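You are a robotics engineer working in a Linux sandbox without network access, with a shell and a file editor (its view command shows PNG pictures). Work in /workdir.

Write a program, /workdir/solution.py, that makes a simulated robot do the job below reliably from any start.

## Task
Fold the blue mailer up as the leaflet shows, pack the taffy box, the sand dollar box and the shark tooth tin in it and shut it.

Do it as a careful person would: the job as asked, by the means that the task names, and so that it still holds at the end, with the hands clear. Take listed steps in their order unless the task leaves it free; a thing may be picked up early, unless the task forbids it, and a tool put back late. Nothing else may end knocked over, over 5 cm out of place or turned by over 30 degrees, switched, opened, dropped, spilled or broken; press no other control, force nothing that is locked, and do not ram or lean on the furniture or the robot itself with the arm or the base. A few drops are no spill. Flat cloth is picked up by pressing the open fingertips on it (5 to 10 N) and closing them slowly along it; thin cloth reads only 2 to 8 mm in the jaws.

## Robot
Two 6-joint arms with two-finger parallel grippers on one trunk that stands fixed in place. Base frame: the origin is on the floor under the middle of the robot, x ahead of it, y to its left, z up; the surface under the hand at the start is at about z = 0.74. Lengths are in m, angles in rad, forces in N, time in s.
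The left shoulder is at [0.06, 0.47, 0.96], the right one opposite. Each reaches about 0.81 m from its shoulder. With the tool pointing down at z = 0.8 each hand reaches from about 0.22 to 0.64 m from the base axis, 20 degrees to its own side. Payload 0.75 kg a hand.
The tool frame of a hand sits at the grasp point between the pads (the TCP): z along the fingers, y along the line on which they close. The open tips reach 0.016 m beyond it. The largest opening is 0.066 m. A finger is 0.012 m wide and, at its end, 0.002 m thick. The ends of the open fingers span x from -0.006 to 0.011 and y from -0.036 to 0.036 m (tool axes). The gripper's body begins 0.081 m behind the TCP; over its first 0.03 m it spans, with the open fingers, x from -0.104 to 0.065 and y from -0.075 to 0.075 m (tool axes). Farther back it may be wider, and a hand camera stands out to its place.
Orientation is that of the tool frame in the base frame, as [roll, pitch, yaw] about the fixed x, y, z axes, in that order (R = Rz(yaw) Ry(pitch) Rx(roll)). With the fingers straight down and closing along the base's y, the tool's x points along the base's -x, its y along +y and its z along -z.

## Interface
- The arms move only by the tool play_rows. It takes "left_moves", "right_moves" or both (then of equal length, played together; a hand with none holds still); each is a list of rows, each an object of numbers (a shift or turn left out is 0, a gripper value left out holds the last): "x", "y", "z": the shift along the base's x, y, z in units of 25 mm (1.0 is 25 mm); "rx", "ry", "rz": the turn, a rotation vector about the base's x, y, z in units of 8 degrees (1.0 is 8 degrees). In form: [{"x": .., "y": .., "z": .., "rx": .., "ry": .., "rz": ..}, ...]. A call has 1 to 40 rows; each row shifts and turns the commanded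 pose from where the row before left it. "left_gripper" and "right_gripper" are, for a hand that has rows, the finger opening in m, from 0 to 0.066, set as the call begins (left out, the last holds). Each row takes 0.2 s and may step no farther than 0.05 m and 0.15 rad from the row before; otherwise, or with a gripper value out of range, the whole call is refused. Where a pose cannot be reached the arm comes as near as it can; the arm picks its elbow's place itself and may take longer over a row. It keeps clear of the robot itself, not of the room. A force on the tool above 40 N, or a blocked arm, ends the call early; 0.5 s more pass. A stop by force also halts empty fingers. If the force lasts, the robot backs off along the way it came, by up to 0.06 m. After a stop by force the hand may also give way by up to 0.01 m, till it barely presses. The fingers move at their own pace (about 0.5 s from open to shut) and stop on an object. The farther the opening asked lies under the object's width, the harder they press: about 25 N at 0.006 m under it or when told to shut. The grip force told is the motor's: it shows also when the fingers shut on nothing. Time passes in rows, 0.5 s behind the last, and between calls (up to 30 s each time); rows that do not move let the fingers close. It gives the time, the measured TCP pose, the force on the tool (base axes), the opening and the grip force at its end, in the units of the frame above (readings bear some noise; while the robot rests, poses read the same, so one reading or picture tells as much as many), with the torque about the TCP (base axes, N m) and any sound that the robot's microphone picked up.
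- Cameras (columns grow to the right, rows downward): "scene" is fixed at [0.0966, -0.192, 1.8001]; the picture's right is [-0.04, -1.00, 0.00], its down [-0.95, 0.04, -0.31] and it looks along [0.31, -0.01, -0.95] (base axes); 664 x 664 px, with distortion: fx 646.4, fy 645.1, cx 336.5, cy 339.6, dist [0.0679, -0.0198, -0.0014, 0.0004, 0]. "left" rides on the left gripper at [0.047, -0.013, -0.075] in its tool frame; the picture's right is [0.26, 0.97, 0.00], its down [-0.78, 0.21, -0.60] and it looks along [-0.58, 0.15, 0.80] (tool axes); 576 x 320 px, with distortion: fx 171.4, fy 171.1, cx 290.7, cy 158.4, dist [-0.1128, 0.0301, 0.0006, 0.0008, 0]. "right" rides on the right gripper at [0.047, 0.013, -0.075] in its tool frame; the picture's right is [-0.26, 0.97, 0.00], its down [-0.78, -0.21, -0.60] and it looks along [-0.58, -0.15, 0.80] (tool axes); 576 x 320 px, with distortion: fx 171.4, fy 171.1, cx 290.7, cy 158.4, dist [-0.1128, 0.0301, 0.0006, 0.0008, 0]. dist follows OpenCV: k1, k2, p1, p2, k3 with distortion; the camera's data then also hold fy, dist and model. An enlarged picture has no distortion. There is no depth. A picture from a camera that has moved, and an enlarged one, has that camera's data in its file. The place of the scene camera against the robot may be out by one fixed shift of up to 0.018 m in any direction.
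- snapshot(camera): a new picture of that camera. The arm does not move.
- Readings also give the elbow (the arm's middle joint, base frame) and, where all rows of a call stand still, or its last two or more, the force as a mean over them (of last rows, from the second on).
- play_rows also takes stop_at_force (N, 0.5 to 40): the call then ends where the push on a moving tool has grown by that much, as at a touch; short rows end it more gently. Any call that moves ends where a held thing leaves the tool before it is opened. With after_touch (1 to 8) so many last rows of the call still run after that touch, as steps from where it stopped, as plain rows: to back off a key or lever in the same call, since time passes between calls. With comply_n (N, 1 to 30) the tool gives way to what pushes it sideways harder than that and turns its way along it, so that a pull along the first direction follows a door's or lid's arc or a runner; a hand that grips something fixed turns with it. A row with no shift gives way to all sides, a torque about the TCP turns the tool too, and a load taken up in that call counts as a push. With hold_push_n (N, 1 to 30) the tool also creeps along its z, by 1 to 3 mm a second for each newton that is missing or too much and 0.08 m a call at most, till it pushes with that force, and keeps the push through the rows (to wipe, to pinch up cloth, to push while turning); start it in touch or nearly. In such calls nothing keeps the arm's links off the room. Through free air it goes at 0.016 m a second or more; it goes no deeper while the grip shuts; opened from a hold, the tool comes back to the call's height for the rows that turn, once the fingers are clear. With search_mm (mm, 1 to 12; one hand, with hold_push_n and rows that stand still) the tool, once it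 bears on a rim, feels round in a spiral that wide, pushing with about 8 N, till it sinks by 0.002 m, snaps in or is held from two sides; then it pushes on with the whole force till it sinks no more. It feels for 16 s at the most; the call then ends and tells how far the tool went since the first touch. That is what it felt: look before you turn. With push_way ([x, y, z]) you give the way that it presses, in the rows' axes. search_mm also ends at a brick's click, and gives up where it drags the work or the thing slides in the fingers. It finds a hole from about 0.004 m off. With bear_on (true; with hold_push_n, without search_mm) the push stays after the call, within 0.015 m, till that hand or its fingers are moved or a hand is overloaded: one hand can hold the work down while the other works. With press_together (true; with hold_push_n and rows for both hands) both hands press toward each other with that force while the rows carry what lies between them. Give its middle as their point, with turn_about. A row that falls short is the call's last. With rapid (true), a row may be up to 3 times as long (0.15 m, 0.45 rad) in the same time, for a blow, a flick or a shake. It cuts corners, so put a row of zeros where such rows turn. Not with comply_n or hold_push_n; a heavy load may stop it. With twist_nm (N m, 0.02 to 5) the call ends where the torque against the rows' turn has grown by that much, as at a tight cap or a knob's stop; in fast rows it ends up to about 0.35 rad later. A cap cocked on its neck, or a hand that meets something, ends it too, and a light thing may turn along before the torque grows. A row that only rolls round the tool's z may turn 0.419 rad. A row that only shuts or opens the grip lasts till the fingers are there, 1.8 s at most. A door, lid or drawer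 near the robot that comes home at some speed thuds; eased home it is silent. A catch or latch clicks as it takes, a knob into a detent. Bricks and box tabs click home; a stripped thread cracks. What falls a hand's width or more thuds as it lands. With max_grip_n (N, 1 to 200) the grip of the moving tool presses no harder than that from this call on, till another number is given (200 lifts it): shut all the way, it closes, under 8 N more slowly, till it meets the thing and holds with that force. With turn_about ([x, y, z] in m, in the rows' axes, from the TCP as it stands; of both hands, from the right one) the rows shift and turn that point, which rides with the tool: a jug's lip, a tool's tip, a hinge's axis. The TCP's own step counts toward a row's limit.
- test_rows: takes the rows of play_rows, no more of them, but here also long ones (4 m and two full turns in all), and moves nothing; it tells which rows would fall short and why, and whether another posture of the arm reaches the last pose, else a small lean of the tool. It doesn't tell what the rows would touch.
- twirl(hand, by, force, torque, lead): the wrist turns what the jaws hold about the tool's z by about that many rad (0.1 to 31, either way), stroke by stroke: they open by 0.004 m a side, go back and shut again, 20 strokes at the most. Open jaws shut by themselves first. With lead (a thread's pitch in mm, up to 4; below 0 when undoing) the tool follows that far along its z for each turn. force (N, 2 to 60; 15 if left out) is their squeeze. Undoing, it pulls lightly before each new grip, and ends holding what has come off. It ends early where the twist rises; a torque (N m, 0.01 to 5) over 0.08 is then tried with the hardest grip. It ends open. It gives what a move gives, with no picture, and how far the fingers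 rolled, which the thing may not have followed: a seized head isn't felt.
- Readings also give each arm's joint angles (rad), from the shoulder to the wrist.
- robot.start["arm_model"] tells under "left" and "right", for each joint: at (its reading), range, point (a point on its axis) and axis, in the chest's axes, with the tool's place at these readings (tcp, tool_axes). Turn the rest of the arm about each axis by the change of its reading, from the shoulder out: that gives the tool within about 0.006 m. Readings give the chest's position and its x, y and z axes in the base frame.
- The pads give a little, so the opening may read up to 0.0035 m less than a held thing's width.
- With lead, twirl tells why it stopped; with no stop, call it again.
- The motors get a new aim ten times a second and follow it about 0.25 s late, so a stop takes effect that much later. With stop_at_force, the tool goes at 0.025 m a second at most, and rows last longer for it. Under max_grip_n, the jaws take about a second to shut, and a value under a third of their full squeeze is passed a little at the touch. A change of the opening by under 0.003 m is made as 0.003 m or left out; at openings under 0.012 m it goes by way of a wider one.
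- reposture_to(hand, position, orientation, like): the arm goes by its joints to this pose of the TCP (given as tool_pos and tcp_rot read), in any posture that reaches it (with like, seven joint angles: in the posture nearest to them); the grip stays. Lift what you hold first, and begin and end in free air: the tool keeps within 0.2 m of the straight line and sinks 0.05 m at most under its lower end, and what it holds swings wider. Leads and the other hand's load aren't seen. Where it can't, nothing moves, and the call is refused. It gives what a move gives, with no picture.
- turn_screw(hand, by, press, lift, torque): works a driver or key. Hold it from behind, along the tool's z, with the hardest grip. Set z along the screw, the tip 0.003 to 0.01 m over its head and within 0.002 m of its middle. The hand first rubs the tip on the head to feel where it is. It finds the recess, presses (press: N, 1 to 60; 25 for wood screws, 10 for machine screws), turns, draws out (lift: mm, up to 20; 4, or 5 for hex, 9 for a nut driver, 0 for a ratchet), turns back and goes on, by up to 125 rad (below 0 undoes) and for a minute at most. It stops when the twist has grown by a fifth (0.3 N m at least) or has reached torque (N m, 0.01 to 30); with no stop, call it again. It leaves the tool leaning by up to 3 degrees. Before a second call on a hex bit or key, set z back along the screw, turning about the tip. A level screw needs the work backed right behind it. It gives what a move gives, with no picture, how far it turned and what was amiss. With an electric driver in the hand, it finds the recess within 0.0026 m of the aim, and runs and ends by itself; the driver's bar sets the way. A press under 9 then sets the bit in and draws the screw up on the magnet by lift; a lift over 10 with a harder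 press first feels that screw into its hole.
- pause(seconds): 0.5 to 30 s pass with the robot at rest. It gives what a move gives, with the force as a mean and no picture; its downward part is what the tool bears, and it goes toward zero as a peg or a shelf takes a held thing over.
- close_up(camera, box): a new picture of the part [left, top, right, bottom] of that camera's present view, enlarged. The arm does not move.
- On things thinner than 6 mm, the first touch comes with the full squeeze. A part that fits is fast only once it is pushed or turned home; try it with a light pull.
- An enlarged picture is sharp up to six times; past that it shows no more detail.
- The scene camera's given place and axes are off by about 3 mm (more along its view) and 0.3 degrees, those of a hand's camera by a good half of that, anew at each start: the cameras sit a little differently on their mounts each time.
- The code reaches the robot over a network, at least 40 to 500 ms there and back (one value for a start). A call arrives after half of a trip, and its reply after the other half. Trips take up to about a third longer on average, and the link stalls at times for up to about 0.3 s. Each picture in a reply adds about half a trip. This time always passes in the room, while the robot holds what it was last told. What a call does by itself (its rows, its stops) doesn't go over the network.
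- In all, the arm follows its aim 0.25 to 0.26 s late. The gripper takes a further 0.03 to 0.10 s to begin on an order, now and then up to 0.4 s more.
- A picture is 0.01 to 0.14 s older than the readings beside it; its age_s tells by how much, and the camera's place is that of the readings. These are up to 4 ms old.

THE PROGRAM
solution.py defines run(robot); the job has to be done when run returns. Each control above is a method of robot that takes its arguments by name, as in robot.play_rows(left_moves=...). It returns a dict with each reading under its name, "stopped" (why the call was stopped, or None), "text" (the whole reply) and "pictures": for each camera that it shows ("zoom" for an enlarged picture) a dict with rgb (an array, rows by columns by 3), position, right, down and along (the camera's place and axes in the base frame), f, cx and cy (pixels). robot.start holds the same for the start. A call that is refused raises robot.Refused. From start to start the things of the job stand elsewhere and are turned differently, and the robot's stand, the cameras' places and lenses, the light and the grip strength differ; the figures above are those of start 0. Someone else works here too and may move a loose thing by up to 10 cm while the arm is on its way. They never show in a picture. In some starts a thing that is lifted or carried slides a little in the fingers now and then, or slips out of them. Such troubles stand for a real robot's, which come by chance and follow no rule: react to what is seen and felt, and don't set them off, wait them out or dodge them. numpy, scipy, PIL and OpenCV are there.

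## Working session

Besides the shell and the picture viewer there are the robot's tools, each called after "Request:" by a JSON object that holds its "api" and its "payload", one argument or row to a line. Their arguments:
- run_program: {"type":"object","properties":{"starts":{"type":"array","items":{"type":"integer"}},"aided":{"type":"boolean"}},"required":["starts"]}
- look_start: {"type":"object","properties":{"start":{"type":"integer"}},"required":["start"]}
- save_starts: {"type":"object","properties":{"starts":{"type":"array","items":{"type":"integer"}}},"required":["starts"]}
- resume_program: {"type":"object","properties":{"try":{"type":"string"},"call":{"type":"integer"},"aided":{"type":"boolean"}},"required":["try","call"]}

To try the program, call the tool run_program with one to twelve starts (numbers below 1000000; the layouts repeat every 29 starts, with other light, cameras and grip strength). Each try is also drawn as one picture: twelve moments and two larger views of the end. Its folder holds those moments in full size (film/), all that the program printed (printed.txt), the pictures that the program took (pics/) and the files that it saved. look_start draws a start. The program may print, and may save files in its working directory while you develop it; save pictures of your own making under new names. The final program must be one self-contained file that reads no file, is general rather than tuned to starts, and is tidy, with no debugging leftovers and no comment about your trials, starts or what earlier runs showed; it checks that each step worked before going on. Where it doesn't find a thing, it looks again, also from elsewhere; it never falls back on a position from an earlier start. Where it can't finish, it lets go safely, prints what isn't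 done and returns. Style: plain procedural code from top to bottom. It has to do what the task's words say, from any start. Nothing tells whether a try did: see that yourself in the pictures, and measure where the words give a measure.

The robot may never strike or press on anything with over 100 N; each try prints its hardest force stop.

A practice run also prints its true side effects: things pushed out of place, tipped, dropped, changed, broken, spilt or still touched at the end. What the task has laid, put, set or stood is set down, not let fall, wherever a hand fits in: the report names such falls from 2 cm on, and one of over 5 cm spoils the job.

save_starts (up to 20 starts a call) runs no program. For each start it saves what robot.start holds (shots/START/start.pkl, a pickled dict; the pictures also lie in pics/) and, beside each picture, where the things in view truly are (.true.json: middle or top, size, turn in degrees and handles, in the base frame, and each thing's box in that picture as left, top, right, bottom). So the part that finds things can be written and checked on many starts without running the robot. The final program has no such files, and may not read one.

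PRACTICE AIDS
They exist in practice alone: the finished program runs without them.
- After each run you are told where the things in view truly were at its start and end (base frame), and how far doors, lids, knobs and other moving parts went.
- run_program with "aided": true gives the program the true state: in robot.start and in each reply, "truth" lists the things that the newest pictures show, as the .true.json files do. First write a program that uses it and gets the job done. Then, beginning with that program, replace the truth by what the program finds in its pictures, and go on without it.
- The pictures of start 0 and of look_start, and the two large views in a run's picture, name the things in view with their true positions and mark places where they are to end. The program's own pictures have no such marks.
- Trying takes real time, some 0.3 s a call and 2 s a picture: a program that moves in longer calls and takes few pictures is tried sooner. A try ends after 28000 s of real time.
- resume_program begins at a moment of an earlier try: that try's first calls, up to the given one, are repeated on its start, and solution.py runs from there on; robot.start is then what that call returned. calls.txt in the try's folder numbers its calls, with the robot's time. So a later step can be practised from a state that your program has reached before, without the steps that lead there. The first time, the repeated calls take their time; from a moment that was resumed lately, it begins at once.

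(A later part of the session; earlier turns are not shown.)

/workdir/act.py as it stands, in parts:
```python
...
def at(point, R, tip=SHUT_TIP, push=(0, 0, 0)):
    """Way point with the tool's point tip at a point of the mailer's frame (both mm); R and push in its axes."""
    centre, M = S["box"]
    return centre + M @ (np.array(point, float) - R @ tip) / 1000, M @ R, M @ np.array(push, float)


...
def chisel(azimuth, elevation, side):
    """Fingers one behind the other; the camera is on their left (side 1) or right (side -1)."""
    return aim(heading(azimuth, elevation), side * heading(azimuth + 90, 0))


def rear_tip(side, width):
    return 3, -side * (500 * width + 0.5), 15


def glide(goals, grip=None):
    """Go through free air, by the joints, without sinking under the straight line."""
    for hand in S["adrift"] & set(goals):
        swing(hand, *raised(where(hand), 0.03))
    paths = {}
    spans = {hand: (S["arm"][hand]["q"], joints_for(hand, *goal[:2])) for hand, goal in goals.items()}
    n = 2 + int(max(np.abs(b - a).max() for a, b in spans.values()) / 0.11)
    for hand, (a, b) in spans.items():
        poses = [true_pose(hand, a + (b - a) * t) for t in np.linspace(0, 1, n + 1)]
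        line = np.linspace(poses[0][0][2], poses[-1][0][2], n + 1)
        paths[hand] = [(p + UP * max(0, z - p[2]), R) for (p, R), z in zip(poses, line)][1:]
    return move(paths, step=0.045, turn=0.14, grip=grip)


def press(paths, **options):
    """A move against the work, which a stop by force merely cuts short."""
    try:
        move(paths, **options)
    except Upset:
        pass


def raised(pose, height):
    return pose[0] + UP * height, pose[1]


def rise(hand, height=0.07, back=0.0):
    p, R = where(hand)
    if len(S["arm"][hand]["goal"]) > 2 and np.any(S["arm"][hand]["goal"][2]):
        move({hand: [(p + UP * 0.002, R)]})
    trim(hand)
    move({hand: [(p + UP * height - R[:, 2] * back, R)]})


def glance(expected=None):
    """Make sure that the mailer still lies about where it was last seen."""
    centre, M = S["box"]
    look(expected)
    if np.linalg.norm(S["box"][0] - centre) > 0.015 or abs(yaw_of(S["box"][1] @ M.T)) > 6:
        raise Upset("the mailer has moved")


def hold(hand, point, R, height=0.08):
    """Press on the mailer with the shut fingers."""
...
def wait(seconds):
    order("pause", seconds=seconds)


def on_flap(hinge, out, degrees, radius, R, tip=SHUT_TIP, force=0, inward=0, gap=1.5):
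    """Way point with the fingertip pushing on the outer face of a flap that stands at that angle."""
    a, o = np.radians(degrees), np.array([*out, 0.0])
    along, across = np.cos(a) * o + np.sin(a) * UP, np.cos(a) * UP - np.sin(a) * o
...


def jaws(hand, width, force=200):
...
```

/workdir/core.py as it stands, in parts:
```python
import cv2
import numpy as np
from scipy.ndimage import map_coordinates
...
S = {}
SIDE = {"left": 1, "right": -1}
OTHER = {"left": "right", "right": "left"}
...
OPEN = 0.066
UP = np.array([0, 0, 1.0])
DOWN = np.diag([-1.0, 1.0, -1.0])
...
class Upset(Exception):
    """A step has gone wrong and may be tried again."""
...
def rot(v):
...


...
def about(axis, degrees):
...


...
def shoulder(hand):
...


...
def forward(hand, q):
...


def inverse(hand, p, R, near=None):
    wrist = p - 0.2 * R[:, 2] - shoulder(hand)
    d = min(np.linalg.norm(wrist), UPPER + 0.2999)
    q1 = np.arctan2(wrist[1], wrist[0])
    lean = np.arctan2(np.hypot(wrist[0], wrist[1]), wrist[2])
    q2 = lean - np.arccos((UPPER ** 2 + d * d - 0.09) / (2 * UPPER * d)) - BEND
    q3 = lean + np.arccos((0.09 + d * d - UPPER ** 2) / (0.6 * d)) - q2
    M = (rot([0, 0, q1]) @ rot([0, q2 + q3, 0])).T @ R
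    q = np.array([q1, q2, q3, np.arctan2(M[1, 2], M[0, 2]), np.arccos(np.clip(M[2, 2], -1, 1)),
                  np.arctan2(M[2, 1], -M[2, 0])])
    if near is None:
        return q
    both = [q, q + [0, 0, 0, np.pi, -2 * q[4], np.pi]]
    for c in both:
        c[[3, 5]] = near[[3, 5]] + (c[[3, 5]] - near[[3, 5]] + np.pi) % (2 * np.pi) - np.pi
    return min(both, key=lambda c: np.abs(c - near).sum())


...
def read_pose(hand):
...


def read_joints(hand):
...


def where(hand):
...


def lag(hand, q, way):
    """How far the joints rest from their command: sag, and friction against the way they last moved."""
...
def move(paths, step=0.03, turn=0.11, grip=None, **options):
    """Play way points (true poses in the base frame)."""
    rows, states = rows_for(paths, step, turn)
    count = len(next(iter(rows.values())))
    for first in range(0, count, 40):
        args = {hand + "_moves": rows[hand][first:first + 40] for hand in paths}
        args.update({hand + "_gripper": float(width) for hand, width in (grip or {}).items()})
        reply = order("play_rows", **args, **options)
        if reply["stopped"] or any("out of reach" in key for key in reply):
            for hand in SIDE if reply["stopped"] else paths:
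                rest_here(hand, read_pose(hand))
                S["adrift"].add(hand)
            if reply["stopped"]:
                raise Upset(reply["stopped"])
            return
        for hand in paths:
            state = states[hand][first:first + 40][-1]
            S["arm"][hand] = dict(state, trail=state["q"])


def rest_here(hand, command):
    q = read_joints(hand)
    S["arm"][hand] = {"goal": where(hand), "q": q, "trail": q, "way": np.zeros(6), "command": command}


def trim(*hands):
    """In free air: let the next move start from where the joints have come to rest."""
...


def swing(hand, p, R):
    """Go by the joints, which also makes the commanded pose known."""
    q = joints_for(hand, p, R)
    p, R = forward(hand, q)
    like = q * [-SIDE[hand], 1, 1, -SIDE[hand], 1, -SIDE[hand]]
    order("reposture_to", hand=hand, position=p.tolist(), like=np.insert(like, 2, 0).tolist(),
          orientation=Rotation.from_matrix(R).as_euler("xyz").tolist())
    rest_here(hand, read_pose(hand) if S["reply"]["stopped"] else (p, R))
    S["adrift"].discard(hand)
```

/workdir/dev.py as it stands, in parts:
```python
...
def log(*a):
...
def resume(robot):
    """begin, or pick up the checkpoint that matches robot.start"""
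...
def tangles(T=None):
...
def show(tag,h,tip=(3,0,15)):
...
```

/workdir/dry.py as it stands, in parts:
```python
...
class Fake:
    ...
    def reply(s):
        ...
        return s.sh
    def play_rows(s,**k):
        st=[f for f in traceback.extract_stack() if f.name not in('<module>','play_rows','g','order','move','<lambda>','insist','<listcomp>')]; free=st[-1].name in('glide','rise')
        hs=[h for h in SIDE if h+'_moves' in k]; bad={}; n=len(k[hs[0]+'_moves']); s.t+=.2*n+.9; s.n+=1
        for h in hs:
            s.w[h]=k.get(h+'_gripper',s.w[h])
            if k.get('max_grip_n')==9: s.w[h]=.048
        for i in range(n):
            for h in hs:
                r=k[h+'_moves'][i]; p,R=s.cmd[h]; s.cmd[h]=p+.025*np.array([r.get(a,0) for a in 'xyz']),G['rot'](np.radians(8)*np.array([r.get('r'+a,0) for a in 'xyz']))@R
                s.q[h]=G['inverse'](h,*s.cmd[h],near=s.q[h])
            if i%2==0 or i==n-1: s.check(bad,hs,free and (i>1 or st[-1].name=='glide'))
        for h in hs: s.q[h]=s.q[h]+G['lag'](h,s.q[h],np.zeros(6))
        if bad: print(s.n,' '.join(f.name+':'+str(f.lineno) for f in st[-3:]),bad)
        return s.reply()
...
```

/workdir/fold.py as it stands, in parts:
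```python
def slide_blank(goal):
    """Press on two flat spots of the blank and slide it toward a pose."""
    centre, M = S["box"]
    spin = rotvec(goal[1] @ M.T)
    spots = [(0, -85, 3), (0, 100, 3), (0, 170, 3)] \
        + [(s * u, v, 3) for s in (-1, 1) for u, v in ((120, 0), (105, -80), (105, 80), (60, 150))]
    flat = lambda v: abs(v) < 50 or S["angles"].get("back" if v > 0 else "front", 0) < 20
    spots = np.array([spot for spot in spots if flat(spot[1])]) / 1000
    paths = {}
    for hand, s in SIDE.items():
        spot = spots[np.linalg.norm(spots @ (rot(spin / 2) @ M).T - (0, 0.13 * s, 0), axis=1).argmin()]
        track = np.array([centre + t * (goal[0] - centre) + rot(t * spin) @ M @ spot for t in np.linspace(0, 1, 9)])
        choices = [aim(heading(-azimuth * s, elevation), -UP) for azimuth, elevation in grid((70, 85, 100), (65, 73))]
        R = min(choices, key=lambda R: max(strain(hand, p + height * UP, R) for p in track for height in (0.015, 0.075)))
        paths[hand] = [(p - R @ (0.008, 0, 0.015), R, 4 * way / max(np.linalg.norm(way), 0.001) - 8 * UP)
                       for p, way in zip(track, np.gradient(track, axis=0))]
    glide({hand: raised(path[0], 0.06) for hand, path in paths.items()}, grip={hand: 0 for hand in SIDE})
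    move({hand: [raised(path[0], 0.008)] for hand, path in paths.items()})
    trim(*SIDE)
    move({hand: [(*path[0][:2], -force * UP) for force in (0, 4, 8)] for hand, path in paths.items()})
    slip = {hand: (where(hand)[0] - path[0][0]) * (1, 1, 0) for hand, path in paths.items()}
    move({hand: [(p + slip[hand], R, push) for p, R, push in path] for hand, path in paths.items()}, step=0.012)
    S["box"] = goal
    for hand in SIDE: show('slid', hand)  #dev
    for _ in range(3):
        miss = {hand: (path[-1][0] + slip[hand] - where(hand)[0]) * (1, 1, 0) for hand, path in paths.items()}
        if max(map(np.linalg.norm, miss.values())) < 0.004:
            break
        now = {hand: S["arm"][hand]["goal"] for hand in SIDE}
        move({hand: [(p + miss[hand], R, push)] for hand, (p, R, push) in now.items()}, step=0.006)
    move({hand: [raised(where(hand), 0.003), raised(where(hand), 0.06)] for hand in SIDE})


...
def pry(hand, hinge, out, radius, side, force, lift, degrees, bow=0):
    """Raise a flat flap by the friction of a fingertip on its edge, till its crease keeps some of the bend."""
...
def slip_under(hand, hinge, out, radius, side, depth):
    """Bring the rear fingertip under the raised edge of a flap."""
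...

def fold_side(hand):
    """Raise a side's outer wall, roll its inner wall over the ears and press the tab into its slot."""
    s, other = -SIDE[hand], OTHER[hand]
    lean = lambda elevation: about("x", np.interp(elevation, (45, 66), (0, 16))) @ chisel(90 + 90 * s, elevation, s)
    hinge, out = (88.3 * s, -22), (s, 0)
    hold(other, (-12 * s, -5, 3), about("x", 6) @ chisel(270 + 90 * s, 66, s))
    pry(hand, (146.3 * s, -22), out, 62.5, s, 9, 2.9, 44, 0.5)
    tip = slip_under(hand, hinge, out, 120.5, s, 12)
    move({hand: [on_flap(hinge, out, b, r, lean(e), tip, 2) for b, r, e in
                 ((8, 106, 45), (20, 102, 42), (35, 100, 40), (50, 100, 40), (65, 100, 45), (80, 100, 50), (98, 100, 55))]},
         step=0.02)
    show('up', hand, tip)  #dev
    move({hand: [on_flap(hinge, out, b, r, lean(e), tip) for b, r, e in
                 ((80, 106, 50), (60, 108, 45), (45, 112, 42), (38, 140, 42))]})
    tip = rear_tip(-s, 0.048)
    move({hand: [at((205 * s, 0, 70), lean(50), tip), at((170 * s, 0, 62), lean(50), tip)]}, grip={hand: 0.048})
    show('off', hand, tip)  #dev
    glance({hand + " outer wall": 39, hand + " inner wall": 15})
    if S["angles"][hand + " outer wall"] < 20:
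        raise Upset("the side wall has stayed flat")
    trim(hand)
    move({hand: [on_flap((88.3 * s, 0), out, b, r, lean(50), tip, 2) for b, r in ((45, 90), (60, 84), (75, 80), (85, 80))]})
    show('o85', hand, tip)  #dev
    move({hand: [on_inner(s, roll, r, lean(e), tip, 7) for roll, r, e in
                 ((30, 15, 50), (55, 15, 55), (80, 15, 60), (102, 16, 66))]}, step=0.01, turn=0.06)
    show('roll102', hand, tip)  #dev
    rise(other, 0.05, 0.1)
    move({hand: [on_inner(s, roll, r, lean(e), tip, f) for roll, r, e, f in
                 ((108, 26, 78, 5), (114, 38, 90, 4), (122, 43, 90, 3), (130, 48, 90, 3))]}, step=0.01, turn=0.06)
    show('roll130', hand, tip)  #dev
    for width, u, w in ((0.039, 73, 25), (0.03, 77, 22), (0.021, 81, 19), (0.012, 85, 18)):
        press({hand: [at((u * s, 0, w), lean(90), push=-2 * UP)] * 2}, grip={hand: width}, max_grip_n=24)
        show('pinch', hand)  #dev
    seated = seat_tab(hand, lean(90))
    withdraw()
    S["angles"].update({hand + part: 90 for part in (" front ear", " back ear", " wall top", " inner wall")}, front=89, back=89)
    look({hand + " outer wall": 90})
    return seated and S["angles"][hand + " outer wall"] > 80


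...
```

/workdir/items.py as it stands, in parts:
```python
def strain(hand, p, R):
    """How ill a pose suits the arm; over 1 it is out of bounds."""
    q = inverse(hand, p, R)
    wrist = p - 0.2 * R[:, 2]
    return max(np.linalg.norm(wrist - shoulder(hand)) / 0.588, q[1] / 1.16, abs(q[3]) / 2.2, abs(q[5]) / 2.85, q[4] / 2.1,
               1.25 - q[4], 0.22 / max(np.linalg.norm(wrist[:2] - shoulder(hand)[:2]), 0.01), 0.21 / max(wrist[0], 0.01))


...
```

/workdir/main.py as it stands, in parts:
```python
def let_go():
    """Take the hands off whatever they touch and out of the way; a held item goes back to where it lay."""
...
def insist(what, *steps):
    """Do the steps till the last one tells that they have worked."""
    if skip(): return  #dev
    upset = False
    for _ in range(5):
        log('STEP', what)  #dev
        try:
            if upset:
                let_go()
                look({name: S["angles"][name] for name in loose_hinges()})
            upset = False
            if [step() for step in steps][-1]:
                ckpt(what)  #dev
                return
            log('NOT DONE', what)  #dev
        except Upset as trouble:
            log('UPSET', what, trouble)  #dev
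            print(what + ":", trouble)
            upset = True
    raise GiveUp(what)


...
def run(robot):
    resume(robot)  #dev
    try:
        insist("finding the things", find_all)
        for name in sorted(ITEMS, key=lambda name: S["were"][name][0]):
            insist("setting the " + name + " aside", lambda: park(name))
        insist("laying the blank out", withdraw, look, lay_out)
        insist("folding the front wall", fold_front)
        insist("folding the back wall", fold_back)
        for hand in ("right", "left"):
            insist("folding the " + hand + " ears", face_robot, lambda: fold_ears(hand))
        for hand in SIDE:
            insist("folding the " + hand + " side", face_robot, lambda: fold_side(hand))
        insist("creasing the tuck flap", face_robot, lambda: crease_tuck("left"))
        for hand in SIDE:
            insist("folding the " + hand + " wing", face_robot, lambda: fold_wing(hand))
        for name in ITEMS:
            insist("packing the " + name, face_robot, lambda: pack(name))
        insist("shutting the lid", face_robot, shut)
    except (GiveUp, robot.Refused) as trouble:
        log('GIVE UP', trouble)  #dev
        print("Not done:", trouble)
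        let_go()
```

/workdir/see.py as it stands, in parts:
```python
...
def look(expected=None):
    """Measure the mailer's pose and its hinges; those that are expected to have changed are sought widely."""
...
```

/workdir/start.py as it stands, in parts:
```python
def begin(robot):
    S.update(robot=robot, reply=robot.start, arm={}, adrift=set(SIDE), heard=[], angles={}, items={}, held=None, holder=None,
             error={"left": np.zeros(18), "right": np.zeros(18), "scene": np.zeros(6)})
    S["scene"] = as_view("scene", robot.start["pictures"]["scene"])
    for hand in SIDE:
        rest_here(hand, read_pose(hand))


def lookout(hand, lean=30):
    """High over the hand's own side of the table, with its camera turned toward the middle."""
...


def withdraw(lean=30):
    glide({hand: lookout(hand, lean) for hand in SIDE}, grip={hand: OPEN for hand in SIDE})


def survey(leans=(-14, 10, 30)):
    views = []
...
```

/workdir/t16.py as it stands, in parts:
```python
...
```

```bash
cd /workdir && cp solution.py old/solution_055.py && for f in core act fold items main lid; do cp $f.py old/${f}_055.py; done; python3 - <<'E'
import re
def sub(f,a,b):
    s=open(f).read(); assert s.count(a)==1,(f,a,s.count(a)); open(f,'w').write(s.replace(a,b))
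sub('core.py','''            for hand in SIDE if reply["stopped"] else paths:
                rest_here(hand, read_pose(hand))
                S["adrift"].add(hand)
''','''            for hand in paths if "left the tool" in (reply["stopped"] or "left the tool") else SIDE:
                q = read_joints(hand)
                rest_here(hand, forward(hand, q - lag(hand, q, 0.3) * ("left the tool" in reply["text"])))
                S["adrift"].add(hand)
''')
E
grep -h "held thing" -B3 -A3 runs/055_start18/calls.txt | head -20; sed -n 355,365p runs/055_start18/calls.txt | cut -c1-300; grep CKPT runs/055_start24/log.txt
```

```text
355 602.0 s play_rows
356 604.6 s play_rows
357 605.5 s play_rows
358 607.3 s play_rows
359 610.1 s play_rows
360 611.7 s play_rows
361 613.6 s play_rows
362 615.6 s play_rows
363 617.0 s play_rows
364 618.1 s play_rows
365 619.6 s play_rows
CKPT finding the things 72 t=99
CKPT setting the taffy box aside 88 t=128
CKPT setting the sand dollar box aside 104 t=156
CKPT setting the shark tooth tin aside 105 t=157
CKPT laying the blank out 141 t=198
CKPT folding the front wall 172 t=253
CKPT folding the back wall 217 t=330
CKPT folding the right ears 269 t=428
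CKPT folding the left ears 303 t=490
CKPT folding the left side 351 t=561
CKPT folding the right side 399 t=635
CKPT creasing the tuck flap 428 t=688
CKPT folding the left wing 448 t=723
CKPT folding the right wing 468 t=759
CKPT packing the taffy box 490 t=800
CKPT packing the sand dollar box 512 t=841
CKPT packing the shark tooth tin 541 t=904
CKPT shutting the lid 587 t=994
```

```bash
cd /workdir && cp old/core_055.py core.py && python3 - <<'E'
def sub(f,a,b):
    s=open(f).read(); assert s.count(a)==1,(f,a,s.count(a)); open(f,'w').write(s.replace(a,b))
sub('core.py','''                rest_here(hand, read_pose(hand))
                S["adrift"].add(hand)
''','''                q = read_joints(hand)
                rest_here(hand, forward(hand, q - lag(hand, q, 0.3)))
                S["adrift"].add(hand)
''')
E
cat > e31.py <<'E'


def run(robot):
    resume(robot)
    hand='left'; s=-1
    R, tip = about("x", 8) @ chisel(90 + 90 * s, 45, s), (3, s * 4.5, 15.5)
    pose = lambda u, w, force=0: at((u * s, 0, w), R, tip, (-0.08 * force * s, 0, -force))
    glide({hand: pose(125, 110)}, grip={hand: 0.009})
    glance()
    move({hand: [pose(98, 66)]})
    trim(hand)
    move({hand: [pose(90, 64), pose(82, 64)]}, step=0.004)
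    for f in (0,3,6,9,12,15,18):
        move({hand: [pose(82, 61, f)]}, step=0.004); show('f%d'%f,hand,tip); A=tangles(); log('    ',A['lT'],A['lI'],A['lO'])
    rise(hand,.05,.05); A=tangles(); log('    ',A['lT'],A['lI'],A['lO'])
    wait(20); A=tangles(); log('    ',A['lT'],A['lI'],A['lO'])
    R=chisel(0,80,-1)
    glide({hand: at((-200,0,50),R)},grip={hand:0}); show('free',hand)
    press({hand:[at((-200,0,0),R),at((-200,0,0),R,push=-60*UP)]},step=.005); show('stop',hand)
    move({hand:[at((-200,0,50),R)]}); show('up',hand)
    move({hand:[at((-200,0,30),R)]}); show('down',hand)
    withdraw(); glide({hand: at((-200,0,50),R)},grip={hand:0}); show('free',hand)
    move({hand:[at((-200,0,30),R)]}); show('down',hand)
    hand='right'
    show('other',hand)
    move({hand:[(np.array([.75,-.3,.95]),DOWN)]}); show('short',hand)
    move({hand:[(np.array([.4,-.3,.95]),DOWN)]}); show('after short',hand)
E
./mk core.py dev.py see.py find.py act.py start.py items.py fold.py lid.py e31.py
```

```text
(no output)
```

Request:
{"api": "resume_program", "payload": {
  "try": "055_start24",
  "call": 351,
  "aided": true
}}

```text
start 24: the program ran to its end; ended at 626 s after 28 calls; force stops 1, the hardest at 55 N; side effects: none; picture: runs/057_start24/film.png
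truly, at the start (base frame, m): blue mailer middle [0.395, 0.095, 0.741], turned -115.0 degrees; taffy box middle [0.581, 0.286, 0.748], turned 21.0 degrees; blue mailer inside top [0.399, 0.093, 0.743], turned -115.0 degrees; sand dollar box middle [0.63, -0.153, 0.748], turned 25.0 degrees; shark tooth tin middle [0.668, -0.305, 0.748], turned -69.0 degrees; blue mailer left front ear middle [0.369, 0.226, 0.741], turned to -0.0 degrees (shut 90.0, open 0.0); blue mailer left outer wall middle [0.445, 0.201, 0.741], turned to -0.0 degrees (shut 90.0, open 0.0); blue mailer front wall middle [0.323, 0.129, 0.741], turned to 0.0 degrees (shut 90.0, open 0.0); blue mailer left wall top middle [0.458, 0.231, 0.741], turned to -0.0 degrees (shut 90.0, open 0.0); blue mailer left inner wall middle [0.472, 0.259, 0.741], turned to -0.0 degrees (shut 90.0, open 0.0); blue mailer left back ear middle [0.512, 0.159, 0.741], turned to 0.0 degrees (shut 90.0, open 0.0); blue mailer back wall middle [0.469, 0.061, 0.741], turned to -0.0 degrees (shut 90.0, open 0.0); blue mailer right front ear middle [0.278, 0.031, 0.741], turned to -0.0 degrees (shut 90.0, open 0.0); blue mailer right outer wall middle [0.346, -0.012, 0.741], turned to -0.0 degrees (shut 90.0, open 0.0); blue mailer left lid wing middle [0.582, 0.117, 0.741], turned to 0.0 degrees (shut 90.0, open 0.0); blue mailer right back ear middle [0.422, -0.036, 0.741], turned to 0.0 degrees (shut 90.0, open 0.0)
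truly, at the end (base frame, m): blue mailer middle [0.385, -0.009, 0.741], turned -90.0 degrees; taffy box middle [0.364, 0.46, 0.748], turned 180.0 degrees; blue mailer inside top [0.389, -0.009, 0.743], turned -90.0 degrees; sand dollar box middle [0.376, -0.431, 0.748], turned 91.0 degrees; shark tooth tin middle [0.668, -0.305, 0.748], turned -69.0 degrees; blue mailer left outer wall middle [0.386, 0.08, 0.771], turned to 89.5 degrees (shut 90.0, open 0.0); blue mailer left wall top middle [0.386, 0.077, 0.8], turned to 84.1 degrees (shut 90.0, open 0.0); blue mailer left back ear middle [0.415, 0.076, 0.77], turned to 89.4 degrees (shut 90.0, open 0.0); blue mailer left inner wall middle [0.386, 0.073, 0.772], turned to 95.2 degrees (shut 90.0, open 0.0); blue mailer left front ear middle [0.357, 0.077, 0.769], turned to 89.4 degrees (shut 90.0, open 0.0); blue mailer left lid wing middle [0.46, 0.089, 0.845], turned to 1.4 degrees (shut 90.0, open 0.0); blue mailer back wall middle [0.437, -0.009, 0.771], turned to 88.5 degrees (shut 90.0, open 0.0); blue mailer front wall middle [0.334, -0.008, 0.77], turned to 89.9 degrees (shut 90.0, open 0.0); blue mailer right lid wing middle [0.459, -0.107, 0.845], turned to 1.4 degrees (shut 90.0, open 0.0); blue mailer lid middle [0.46, -0.009, 0.845], turned to -23.9 degrees (shut 90.0, open 0.0); blue mailer right inner wall middle [0.384, -0.19, 0.742], turned to -0.0 degrees (shut 90.0, open 0.0)
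truly, parts that move: blue mailer left front ear turns from 90 (shut) to 0 (open) degrees: -0 at the start, -46.1 to 160.9 on the way, 89.4 at the end; blue mailer left outer wall turns from 90 (shut) to 0 (open) degrees: -0 at the start, -0 to 90.4 on the way, 89.5 at the end; blue mailer front wall turns from 90 (shut) to 0 (open) degrees: 0 at the start, 0 to 151.3 on the way, 89.9 at the end; blue mailer left wall top turns from 90 (shut) to 0 (open) degrees: -0 at the start, -0.8 to 98.6 on the way, 84.1 at the end; blue mailer left inner wall turns from 90 (shut) to 0 (open) degrees: -0 at the start, -0 to 110.3 on the way, 95.2 at the end; blue mailer left back ear turns from 90 (shut) to 0 (open) degrees: 0 at the start, -42.1 to 153.1 on the way, 89.4 at the end; blue mailer back wall turns from 90 (shut) to 0 (open) degrees: -0 at the start, -0 to 150.3 on the way, 88.5 at the end; blue mailer right front ear turns from 90 (shut) to 0 (open) degrees: -0 at the start, -46.1 to 159.1 on the way, 88.7 at the end
```

```bash
cd /workdir && cut -c1-200 runs/057_start24/log.txt
```

```text
RESUMED /workdir/runs/055_start24/ck_351_561.3_0.385.pkl
  LOOK 29  err(-0.7 0.7 y0.9) moved 0 mis 0.042 1.05e+03 0.0423 1.05e+03 
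   f0 l tip [-82   0  60] d [ 0  0 -1] F [-6 -7  8] w10 box(8 2 y1)  
     84.0 95.2 90.4
   f3 l tip [-82   1  59] d [ 0  1 -2] F [-4 -5 12] w10 box(8 2 y1)  
     84.0 95.2 90.0
   f6 l tip [-83   1  59] d [-1  1 -2] F [-2 -2 13] w11 box(8 2 y1)  
     84.0 95.2 89.5
   f9 l tip [-83   1  59] d [-1  1 -2] F [-1  3 16] w11 box(8 2 y1)  
     84.0 95.2 89.9
   f12 l tip [-83   1  59] d [-1  1 -2] F [-2 -2 20] w12 box(8 2 y1)  
     84.0 95.2 89.9
   f15 l tip [-83   1  58] d [-1  1 -3] F [-2 -3 23] w12 box(8 2 y1)  
     84.0 95.2 89.8
   f18 l tip [-83   1  58] d [-1  1 -3] F [-1  1 24] w12 box(8 2 y1)  
     84.0 95.2 89.8
     84.1 95.2 89.5
     84.1 95.2 89.5
   free l tip [-200   -1   46] d [ 0 -1 -4] F [-6 -7  2] w0 box(10 3 y1)  
  STOP call 370 stopped in row 11 (left hand): the force on the tool passed its limit at 55 N (the readings are from after the
   stop l tip [-199    0    2] d [0 0 0] F [ 1  1 -1] w0 box(10 3 y1)  
   up l tip [-202    0   49] d [-2  0 -1] F [ 0  0 -7] w0 box(10 3 y1)  
   down l tip [-201    0   27] d [-1  0 -3] F [0 1 4] w0 box(10 3 y1)  
   free l tip [-200    2   51] d [0 2 1] F [-5 -6  4] w0 box(10 3 y1)  
   down l tip [-201    3   31] d [-1  3  1] F [1 3 4] w0 box(10 3 y1)  
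   other r tip [254   9 231] d [ 0 -1 -2] F [-1 -1  3] w66 box(10 3 y1)  
   short r tip [325 242 143] d [  32 -125  -52] F [-4 13 -4] w66 box(10 3 y1)  
   after short r tip [300  18 195] d [2 1 0] F [-5 11  1] w66 box(10 3 y1)  
```

```bash
cd /workdir && grep -h "holding" runs/055_*/log.txt | cut -c1-150; sed -n '/STEP shutting/,$p' runs/055_start24/log.txt | cut -c1-170
```

```text
   holding r tip [85  1 60] d [ 3  1 -1] F [ 0  1 22] w11 box(0 1 y-1)  rI=84 rT=95
   holding r tip [84  2 60] d [ 2  2 -1] F [-4  6 21] w12 box(2 -1 y-0)  rI=84 rT=95
   holding r tip [85  1 59] d [ 3  1 -2] F [-1  2 25] w13 box(1 -0 y0)  
   holding r tip [84  0 60] d [ 2  0 -1] F [-3  5 20] w11 box(-2 -1 y0)  rI=84 rT=95
   holding r tip [85  0 59] d [ 3  0 -2] F [-1  1 21] w11 box(-0 1 y-0) t1 rI=84 rT=95
   holding r tip [84  1 60] d [ 2  1 -1] F [-3  6 18] w12 box(-1 -0 y0)  rI=84 rT=95
   holding r tip [81  4 59] d [-1  4 -2] F [-1  6 25] w12 box(-6 2 y1)  
   holding r tip [85  0 60] d [ 3  0 -1] F [-6  6 18] w11 box(0 -0 y0)  rI=84 rT=95
   holding r tip [84  3 61] d [2 3 0] F [ 2 -2 24] w11 box(-1 -0 y-0)  rI=85 rT=95
STEP shutting the lid
  LOOK 50  err(0.9 0.5 y0.5) moved 1 mis 0.124 515 0.124 515 
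   holding r tip [81  4 59] d [-1  4 -2] F [-1  6 25] w12 box(-6 2 y1)  
   lid l tip [ -3 -29  66] d [-3  2 -4] F [ 0  2 12] w0 box(-6 2 y1)  Lid=86 Tuck=46
   up l tip [ -3  43 140] d [-3 -1 -7] F [-10 -12   1] w0 box(-6 2 y1)  Lid=52
  LOOK 51  err(1.1 2.1 y-0.9) moved 7 mis 0.0249 595 Lid=53(+1) Tuck=48(-1)
   tuck144/47 l tip [ 24 -66 110] d [-1 -1 -2] F [3 1 4] w56 box(1 2 y-1)  Tuck=52
   tuck135/76 l tip [ 25 -52 105] d [ 0 -1 -8] F [-13  -9   0] w57 box(1 2 y-1)  Tuck=74
   tuck138/90 l tip [ 25 -48  93] d [ 0 -1 -7] F [ 4 -2  5] w57 box(1 2 y-1)  Lid=56 Tuck=90
   tuck141/103 l tip [ 24 -43  84] d [-1  0 -5] F [-8 -8  3] w57 box(1 2 y-1)  Lid=60 Tuck=105
   tuck143/116 l tip [ 24 -36  79] d [-1  0 -4] F [-12 -13   4] w57 box(1 2 y-1)  B=86 Lid=64 Tuck=116
   tuck150/116 l tip [ 24 -37  67] d [-1  1 -6] F [-1 -6  4] w57 box(1 2 y-1)  Lid=72
   tuck157/114 l tip [ 24 -39  56] d [-1  1 -6] F [ 1 -4  5] w57 box(1 2 y-1)  Lid=78
   off l tip [ 24 -71 114] d [-1 -1 -6] F [ 1  1 -7] w56 box(1 2 y-1)  Lid=74 Tuck=100
  LOOK 52  err(1.5 0.5 y0.2) moved 2 mis 0.0538 470 0.0538 470 Lid=74(-0) Tuck=104(+4)
   lid l tip [ -2 -35  57] d [-2 -2  1] F [-7 -4 29] w0 box(2 0 y0)  Lid=92 Tuck=88
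   up l tip [ -1 -19 100] d [-1 -1 -8] F [ 1  1 -7] w0 box(2 0 y0)  
  LOOK 53  err(0.2 1.6 y0.3) moved 0 mis 0.0114 525 Lid=91(-0) Tuck=89(+1)
CKPT shutting the lid 587 t=994
  LOOK 54  err(0.2 1.4 y0.3) moved 0 mis 0.0122 527 
END 91.5 88.0
```

```bash
cd /workdir && python3 - <<'E'
def sub(f,a,b):
    s=open(f).read(); assert s.count(a)==1,(f,a,s.count(a)); open(f,'w').write(s.replace(a,b))
sub('fold.py','''    spots = np.array([spot for spot in spots if flat(spot[1])]) / 1000
    paths = {}
    for hand, s in SIDE.items():
        spot = spots[np.linalg.norm(spots @ (rot(spin / 2) @ M).T - (0, 0.13 * s, 0), axis=1).argmin()]
        track = np.array([centre + t * (goal[0] - centre) + rot(t * spin) @ M @ spot for t in np.linspace(0, 1, 9)])
''','''    tracks = np.array([[centre + t * (goal[0] - centre) + rot(t * spin) @ M @ spot / 1000 for t in np.linspace(0, 1, 9)]
                       for spot in spots if flat(spot[1])])
    cramped = np.maximum(0, 0.265 - tracks[..., 0].min(1))
    paths = {}
    for hand, s in SIDE.items():
        handy = (centre + goal[0]) / 2 + (0, 0.13 * s, 0)
        track = tracks[(np.linalg.norm(tracks[:, 4] - handy, axis=1) + 4 * cramped).argmin()]
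''')
sub('fold.py','''        now = {hand: S["arm"][hand]["goal"] for hand in SIDE}
        move({hand: [(p + miss[hand], R, push)] for hand, (p, R, push) in now.items()}, step=0.006)
''','''        move({hand: [(S["arm"][hand]["goal"][0] + miss[hand], *path[-1][1:])] for hand, path in paths.items()}, step=0.006)
''')
sub('items.py','''    wrist = p - 0.2 * R[:, 2]
    return max(np.linalg.norm(wrist - shoulder(hand)) / 0.588, q[1] / 1.16, abs(q[3]) / 2.2, abs(q[5]) / 2.85, q[4] / 2.1,
               1.25 - q[4], 0.22 / max(np.linalg.norm(wrist[:2] - shoulder(hand)[:2]), 0.01), 0.21 / max(wrist[0], 0.01))
''','''    wrist = p - 0.2 * R[:, 2] - shoulder(hand)
    from_trunk = p[0] + (np.array([(0, 45, -90), (0, -45, -90), (30, 0, -80), (0, 0, -200)]) @ R[0]).min() / 1000
    return max(np.linalg.norm(wrist) / 0.588, q[1] / 1.16, abs(q[3]) / 2.2, abs(q[5]) / 2.85, q[4] / 2.1, 1.25 - q[4],
               0.22 / max(np.linalg.norm(wrist[:2]), 0.01), 0.215 / max(from_trunk, 0.01))
''')
sub('fold.py','''def fold_side(hand):
    """Raise a side's outer wall, roll its inner wall over the ears and press the tab into its slot."""
    s, other = -SIDE[hand], OTHER[hand]
    lean = lambda elevation: about("x", np.interp(elevation, (45, 66), (0, 16))) @ chisel(90 + 90 * s, elevation, s)
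    hinge, out = (88.3 * s, -22), (s, 0)
    hold(other, (-12 * s, -5, 3), about("x", 6) @ chisel(270 + 90 * s, 66, s))
    pry(hand, (146.3 * s, -22), out, 62.5, s, 9, 2.9, 44, 0.5)
    tip = slip_under(hand, hinge, out, 120.5, s, 12)
    move({hand: [on_flap(hinge, out, b, r, lean(e), tip, 2) for b, r, e in
                 ((8, 106, 45), (20, 102, 42), (35, 100, 40), (50, 100, 40), (65, 100, 45), (80, 100, 50), (98, 100, 55))]},
         step=0.02)
    show('up', hand, tip)  #dev
    move({hand: [on_flap(hinge, out, b, r, lean(e), tip) for b, r, e in
                 ((80, 106, 50), (60, 108, 45), (45, 112, 42), (38, 140, 42))]})
    tip = rear_tip(-s, 0.048)
    move({hand: [at((205 * s, 0, 70), lean(50), tip), at((170 * s, 0, 62), lean(50), tip)]}, grip={hand: 0.048})
    show('off', hand, tip)  #dev
    glance({hand + " outer wall": 39, hand + " inner wall": 15})
    if S["angles"][hand + " outer wall"] < 20:
        raise Upset("the side wall has stayed flat")
    trim(hand)
''','''def fold_side(hand):
    """Raise a side's outer wall, roll its inner wall over the ears and press the tab into its slot."""
    s, other, wall = -SIDE[hand], OTHER[hand], hand + " outer wall"
    lean = lambda elevation: about("x", np.interp(elevation, (45, 66), (0, 16))) @ chisel(90 + 90 * s, elevation, s)
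    hinge, out, tip = (88.3 * s, -22), (s, 0), rear_tip(-s, 0.048)
    hold(other, (-12 * s, -5, 3), about("x", 6) @ chisel(270 + 90 * s, 66, s))
    if S["angles"].get(wall, 0) < 20:
        pry(hand, (146.3 * s, -22), out, 62.5, s, 9, 2.9, 44, 0.5)
        rear = slip_under(hand, hinge, out, 120.5, s, 12)
        move({hand: [on_flap(hinge, out, b, r, lean(e), rear, 2) for b, r, e in
                     ((8, 106, 45), (20, 102, 42), (35, 100, 40), (50, 100, 40), (65, 100, 45), (80, 100, 50), (98, 100, 55))]},
             step=0.02)
        show('up', hand, rear)  #dev
        move({hand: [on_flap(hinge, out, b, r, lean(e), rear) for b, r, e in
                     ((80, 106, 50), (60, 108, 45), (45, 112, 42), (38, 140, 42))]})
        S["angles"].update({wall: 39, hand + " inner wall": 15})
    else:
        glide({hand: at((240 * s, 0, 80), lean(50), tip)})
    move({hand: [at((205 * s, 0, 70), lean(50), tip), at((170 * s, 0, 62), lean(50), tip)]}, grip={hand: 0.048})
    show('off', hand, tip)  #dev
    glance({wall: S["angles"][wall]})
    if S["angles"][wall] < 20:
        raise Upset("the side wall has stayed flat")
    trim(hand)
''')
sub('fold.py','''    look({hand + " outer wall": 90})
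    return seated and S["angles"][hand + " outer wall"] > 80
''','''    look({wall: 90})
    return seated and S["angles"][wall] > 80
''')
sub('fold.py','''    for _ in range(3):
        jaws(hand, 0)
''','''    for _ in range(5):
        jaws(hand, 0)
''')
E
./B; python3 t16.py 2>&1 | cut -c1-110
```

```text
1 [0.301 0.025 0.74 ] -98.0
   left tcp [0.318 0.143 0.76 ] wrist [0.332 0.226 0.941] x [ 0.16  0.89 -0.42] strain 0.77
   right tcp [ 0.284 -0.093  0.76 ] wrist [ 0.299 -0.176  0.941] x [ 0.16 -0.89 -0.42] strain 0.87
6 [ 0.275 -0.023  0.74 ] -102.0
   left tcp [0.3   0.093 0.76 ] wrist [0.314 0.177 0.941] x [ 0.16  0.89 -0.42] strain 0.82
   right tcp [ 0.25  -0.139  0.76 ] wrist [ 0.265 -0.223  0.941] x [ 0.16 -0.89 -0.42] strain 1.01
10 [ 0.298 -0.113  0.74 ] -60.0
   left tcp [0.315 0.017 0.76 ] wrist [0.329 0.1   0.941] x [ 0.16  0.89 -0.42] strain 0.78
   right tcp [ 0.281 -0.243  0.76 ] wrist [ 0.296 -0.326  0.941] x [ 0.16 -0.89 -0.42] strain 0.88
12 [0.296 0.047 0.74 ] -63.0
   left tcp [0.319 0.176 0.76 ] wrist [0.334 0.259 0.941] x [ 0.16  0.89 -0.42] strain 0.76
   right tcp [ 0.272 -0.082  0.76 ] wrist [ 0.287 -0.165  0.941] x [ 0.16 -0.89 -0.42] strain 0.92
14 [0.304 0.137 0.74 ] -115.0
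   left tcp [0.355 0.245 0.76 ] wrist [0.369 0.328 0.941] x [ 0.16  0.89 -0.42] strain 0.72
   right tcp [0.253 0.029 0.76 ] wrist [ 0.268 -0.054  0.941] x [ 0.16 -0.89 -0.42] strain 1.00
18 [ 0.316 -0.068  0.74 ] -102.0
   left tcp [0.341 0.048 0.76 ] wrist [0.355 0.132 0.941] x [ 0.16  0.89 -0.42] strain 0.76
   right tcp [ 0.291 -0.184  0.76 ] wrist [ 0.306 -0.268  0.941] x [ 0.16 -0.89 -0.42] strain 0.85
20 [0.307 0.006 0.74 ] -78.0
   left tcp [0.363 0.124 0.76 ] wrist [0.378 0.208 0.941] x [ 0.16  0.89 -0.42] strain 0.70
   right tcp [ 0.25  -0.112  0.76 ] wrist [ 0.265 -0.196  0.941] x [ 0.16 -0.89 -0.42] strain 1.01
21 [ 0.264 -0.03   0.74 ] -103.0
   left tcp [0.291 0.086 0.76 ] wrist [0.306 0.169 0.941] x [ 0.16  0.89 -0.42] strain 0.85
   right tcp [ 0.318 -0.149  0.76 ] wrist [ 0.311 -0.234  0.941] x [-0.08 -0.9  -0.42] strain 0.90
25 [0.274 0.008 0.74 ] -80.0
   left tcp [0.334 0.124 0.76 ] wrist [0.349 0.208 0.941] x [ 0.16  0.89 -0.42] strain 0.72
   right tcp [ 0.296 -0.107  0.76 ] wrist [ 0.276 -0.162  0.951] x [-0.33 -0.9  -0.29] strain 0.90
```

```bash
cd /workdir && python3 - <<'E'
def sub(f,a,b):
    s=open(f).read(); assert s.count(a)==1,(f,a,s.count(a)); open(f,'w').write(s.replace(a,b))
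sub('fold.py','cramped = np.maximum(0, 0.265 -','cramped = np.maximum(0, 0.275 -')
sub('act.py','''    for hand in S["adrift"] & set(goals):
        swing(hand, *raised(where(hand), 0.03))
''','')
sub('start.py','''grip={hand: OPEN for hand in SIDE})
''','''grip={hand: OPEN for hand in SIDE})
    for hand in sorted(S["adrift"]):
        swing(hand, *lookout(hand, lean))
''')
sub('core.py','''                q = read_joints(hand)
                rest_here(hand, forward(hand, q - lag(hand, q, 0.3)))
                S["adrift"].add(hand)
''','''                rest_here(hand)
''')
sub('core.py','''def rest_here(hand, command):
    q = read_joints(hand)
''','''def rest_here(hand, command=None):
    """Go on from where the hand is; a command that isn't known is estimated, till the next swing."""
    q = read_joints(hand)
    if command is None:
        command = forward(hand, q - lag(hand, q, 0.3))
        S["adrift"].add(hand)
''')
sub('core.py','''    rest_here(hand, read_pose(hand) if S["reply"]["stopped"] else (p, R))
    S["adrift"].discard(hand)
''','''    S["adrift"].discard(hand)
    rest_here(hand, None if S["reply"]["stopped"] else (p, R))
''')
sub('start.py','adrift=set(SIDE)','adrift=set()')
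sub('start.py','rest_here(hand, read_pose(hand))','rest_here(hand)')
sub('core.py','import cv2\n','from contextlib import suppress\n\nimport cv2\n')
sub('act.py','''    try:
        move(paths, **options)
    except Upset:
        pass
''','''    with suppress(Upset):
        move(paths, **options)
''')
sub('main.py','except Upset as trouble:','except (Upset, S["robot"].Refused) as trouble:')
sub('main.py','''    except (GiveUp, robot.Refused) as trouble:
        log('GIVE UP', trouble)  #dev
        print("Not done:", trouble)
        let_go()
''','''    except GiveUp as step:
        log('GIVE UP', step)  #dev
        print("Not done:", step, "and the steps after it")
        with suppress(Upset, robot.Refused):
            let_go()
''')
E
grep -h "seen \[" runs/05[345]_*/log.txt | awk '{gsub(/[\[\]]/," "); print}' | python3 -c "
import sys,re
for l in sys.stdin:
    m=re.search(r'seen +(\S+) +(\S+)',l)
    if abs(float(m[1]))+abs(float(m[2]))>12: print(l.rstrip())"; grep -H "seen None\|has moved\|moved [0-9][0-9]" runs/05[345]_*/log.txt | grep -v "moved 1[0-9] " | cut -c1-170
```

```text
  sand dollar box seen  -8. -7.  0.  err  2. 1.  y0
  taffy box seen   74. -15.  -0.  err  -2.  2.  y0
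  taffy box seen  -9.  4.  0.  err   2. -1.  y-1
  taffy box seen  -82. -17.   0.  err  -8. -1.  y2
runs/053_start0/log.txt:  taffy box seen None NOT FOUND
runs/053_start0/log.txt:  LOOK 14  err(-0.3 -0.3 y0.3) moved 25 mis [0.141 0.008] 
runs/053_start219/log.txt:  LOOK 14  err(-0.2 -0.3 y0.1) moved 20 mis [0.152 0.002] 
runs/053_start9/log.txt:  taffy box seen None NOT FOUND
runs/053_start9/log.txt:  taffy box seen None NOT FOUND
runs/053_start9/log.txt:  LOOK 19  err(0.2 0.4 y0.2) moved 34 mis [0.155 0.013] 
runs/054_start24/log.txt:  LOOK 7  err(-0.4 0.2 y0.4) moved 25 mis [0.119 1.   ] 
runs/054_start27/log.txt:  LOOK 9  err(-0.6 0.9 y-1.6) moved 22 mis [0.012] 
runs/055_start10/log.txt:  LOOK 9  err(1.2 0.4 y-0.6) moved 30 mis 0.00436 1.36e+03 
runs/055_start12/log.txt:  LOOK 10  err(-0.5 -1.4 y-0.4) moved 24 mis 0.00472 845 
runs/055_start24/log.txt:  LOOK 7  err(-0.0 0.3 y0.4) moved 24 mis 0.0103 1.26e+03 
runs/055_start3/log.txt:  LOOK 9  err(0.4 -0.2 y0.4) moved 22 mis 0.00471 919 
runs/055_start5/log.txt:  LOOK 7  err(-0.6 -0.3 y-0.4) moved 33 mis 0.00155 1.43e+03 
runs/055_start5/log.txt:  LOOK 8  err(-1.1 -1.0 y-0.4) moved 24 mis 0.00231 1.33e+03 
```

```bash
cd /workdir && ./B && python3 dry.py 25 2>&1 | tail -45 | cut -c1-170
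```

```text
-- finding the things t=0
Traceback (most recent call last):
  File "/workdir/dry.py", line 77, in <module>
    G['run'](F); print('dry: calls',F.n,'looks',F.looks,'time %.0f'%F.t)
    ~~~~~~~~^^^
  File "<string>", line 1578, in run
  File "<string>", line 1553, in run
  File "/workdir/dry.py", line 73, in insist
    print('--',what,'t=%.0f'%F.t); ins(what,*a)
                                   ~~~^^^^^^^^^
  File "<string>", line 1530, in insist
  File "/workdir/dry.py", line 66, in find_all
    G['withdraw'](); m=T['blue mailer']; S['box']=np.array([*m['centre'][:2],.74]),G['about']('z',m['yaw']); S['gauge']=0
    ~~~~~~~~~~~~~^^
  File "<string>", line 795, in withdraw
  File "<string>", line 719, in glide
  File "<string>", line 185, in move
  File "<string>", line 173, in order
  File "<string>", line 232, in g
  File "/workdir/dry.py", line 49, in play_rows
    s.w[h]=k.get(h+'_gripper',s.w[h])
                              ^^^
AttributeError: 'Fake' object has no attribute 'w'
```

```bash
cd /workdir && sed -i 's/^    def play_rows(s,\*\*k):$/    def play_rows(s,**k):\n        if s.q is None: s.init()/' dry.py && python3 dry.py 25 2>&1 | tail -45 | cut -c1-170
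```

```text
-- finding the things t=0
-- setting the shark tooth tin aside t=12
   park ('shark tooth tin', 'right', np.float64(0.0)) [ 0.366 -0.432  0.74 ]
-- setting the sand dollar box aside t=34
   park ('sand dollar box', 'right', np.float64(0.0)) [ 0.462 -0.456  0.74 ]
-- setting the taffy box aside t=56
   park ('taffy box', 'left', np.float64(0.0)) [0.374 0.456 0.74 ]
-- laying the blank out t=78
-- folding the front wall t=123
-- folding the back wall t=181
83 run:1578 run:1558 fold_back:1178 {'l box': (-23, 'wrist/Tuck')}
84 run:1578 run:1558 fold_back:1182 {'l box': (-27, 'wrist/Tuck')}
85 run:1558 fold_back:1188 press:725 {'l box': (-29, 'wrist/Tuck')}
86 run:1578 run:1558 fold_back:1192 {'l box': (-15, 'wrist/Lid')}
-- folding the right ears t=264
96 run:1560 face_robot:1234 carry:1219 {'r q6': 169}
97 face_robot:1234 carry:1221 jaws:776 {'r q6': 169}
108 run:1578 run:1560 fold_ears:1255 {'r box': (-1, 'rail/rW')}
-- folding the left ears t=370
127 run:1578 run:1560 fold_ears:1255 {'l box': (-8, 'rail/lW')}
-- folding the left side t=437
-- folding the right side t=518
-- creasing the tuck flap t=599
201 crease_tuck:1385 hold_floor:1373 hold:755 {'r box': (-2, 'rail/rT')}
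211 run:1563 crease_tuck:1401 rise:735 {'r box': (-3, 'rail/rI')}
-- folding the left wing t=655
216 fold_wing:1419 hold_floor:1373 hold:755 {'r box': (-2, 'rail/rT')}
221 run:1565 fold_wing:1429 rise:735 {'r box': (-3, 'rail/rI')}
-- folding the right wing t=693
224 hold_floor:1373 hold:751 glide:719 {'l box': (2, 'f-/lW')}
226 fold_wing:1419 hold_floor:1373 hold:755 {'l box': (-2, 'rail/lT')}
231 run:1565 fold_wing:1429 rise:735 {'l box': (-3, 'rail/lI')}
-- packing the taffy box t=732
241 run:1578 run:1567 pack:1035 {'l box': (-1, 'rail/Lid')}
242 run:1578 run:1567 pack:1038 {'l box': (-1, 'rail/Lid')}
-- packing the sand dollar box t=774
-- packing the shark tooth tin t=817
-- shutting the lid t=859
272 run:1568 shut:1491 push_lid:1458 {'l box': (-3, 'dummy/Tuck')}
dry: calls 292 looks 44 time 954
```

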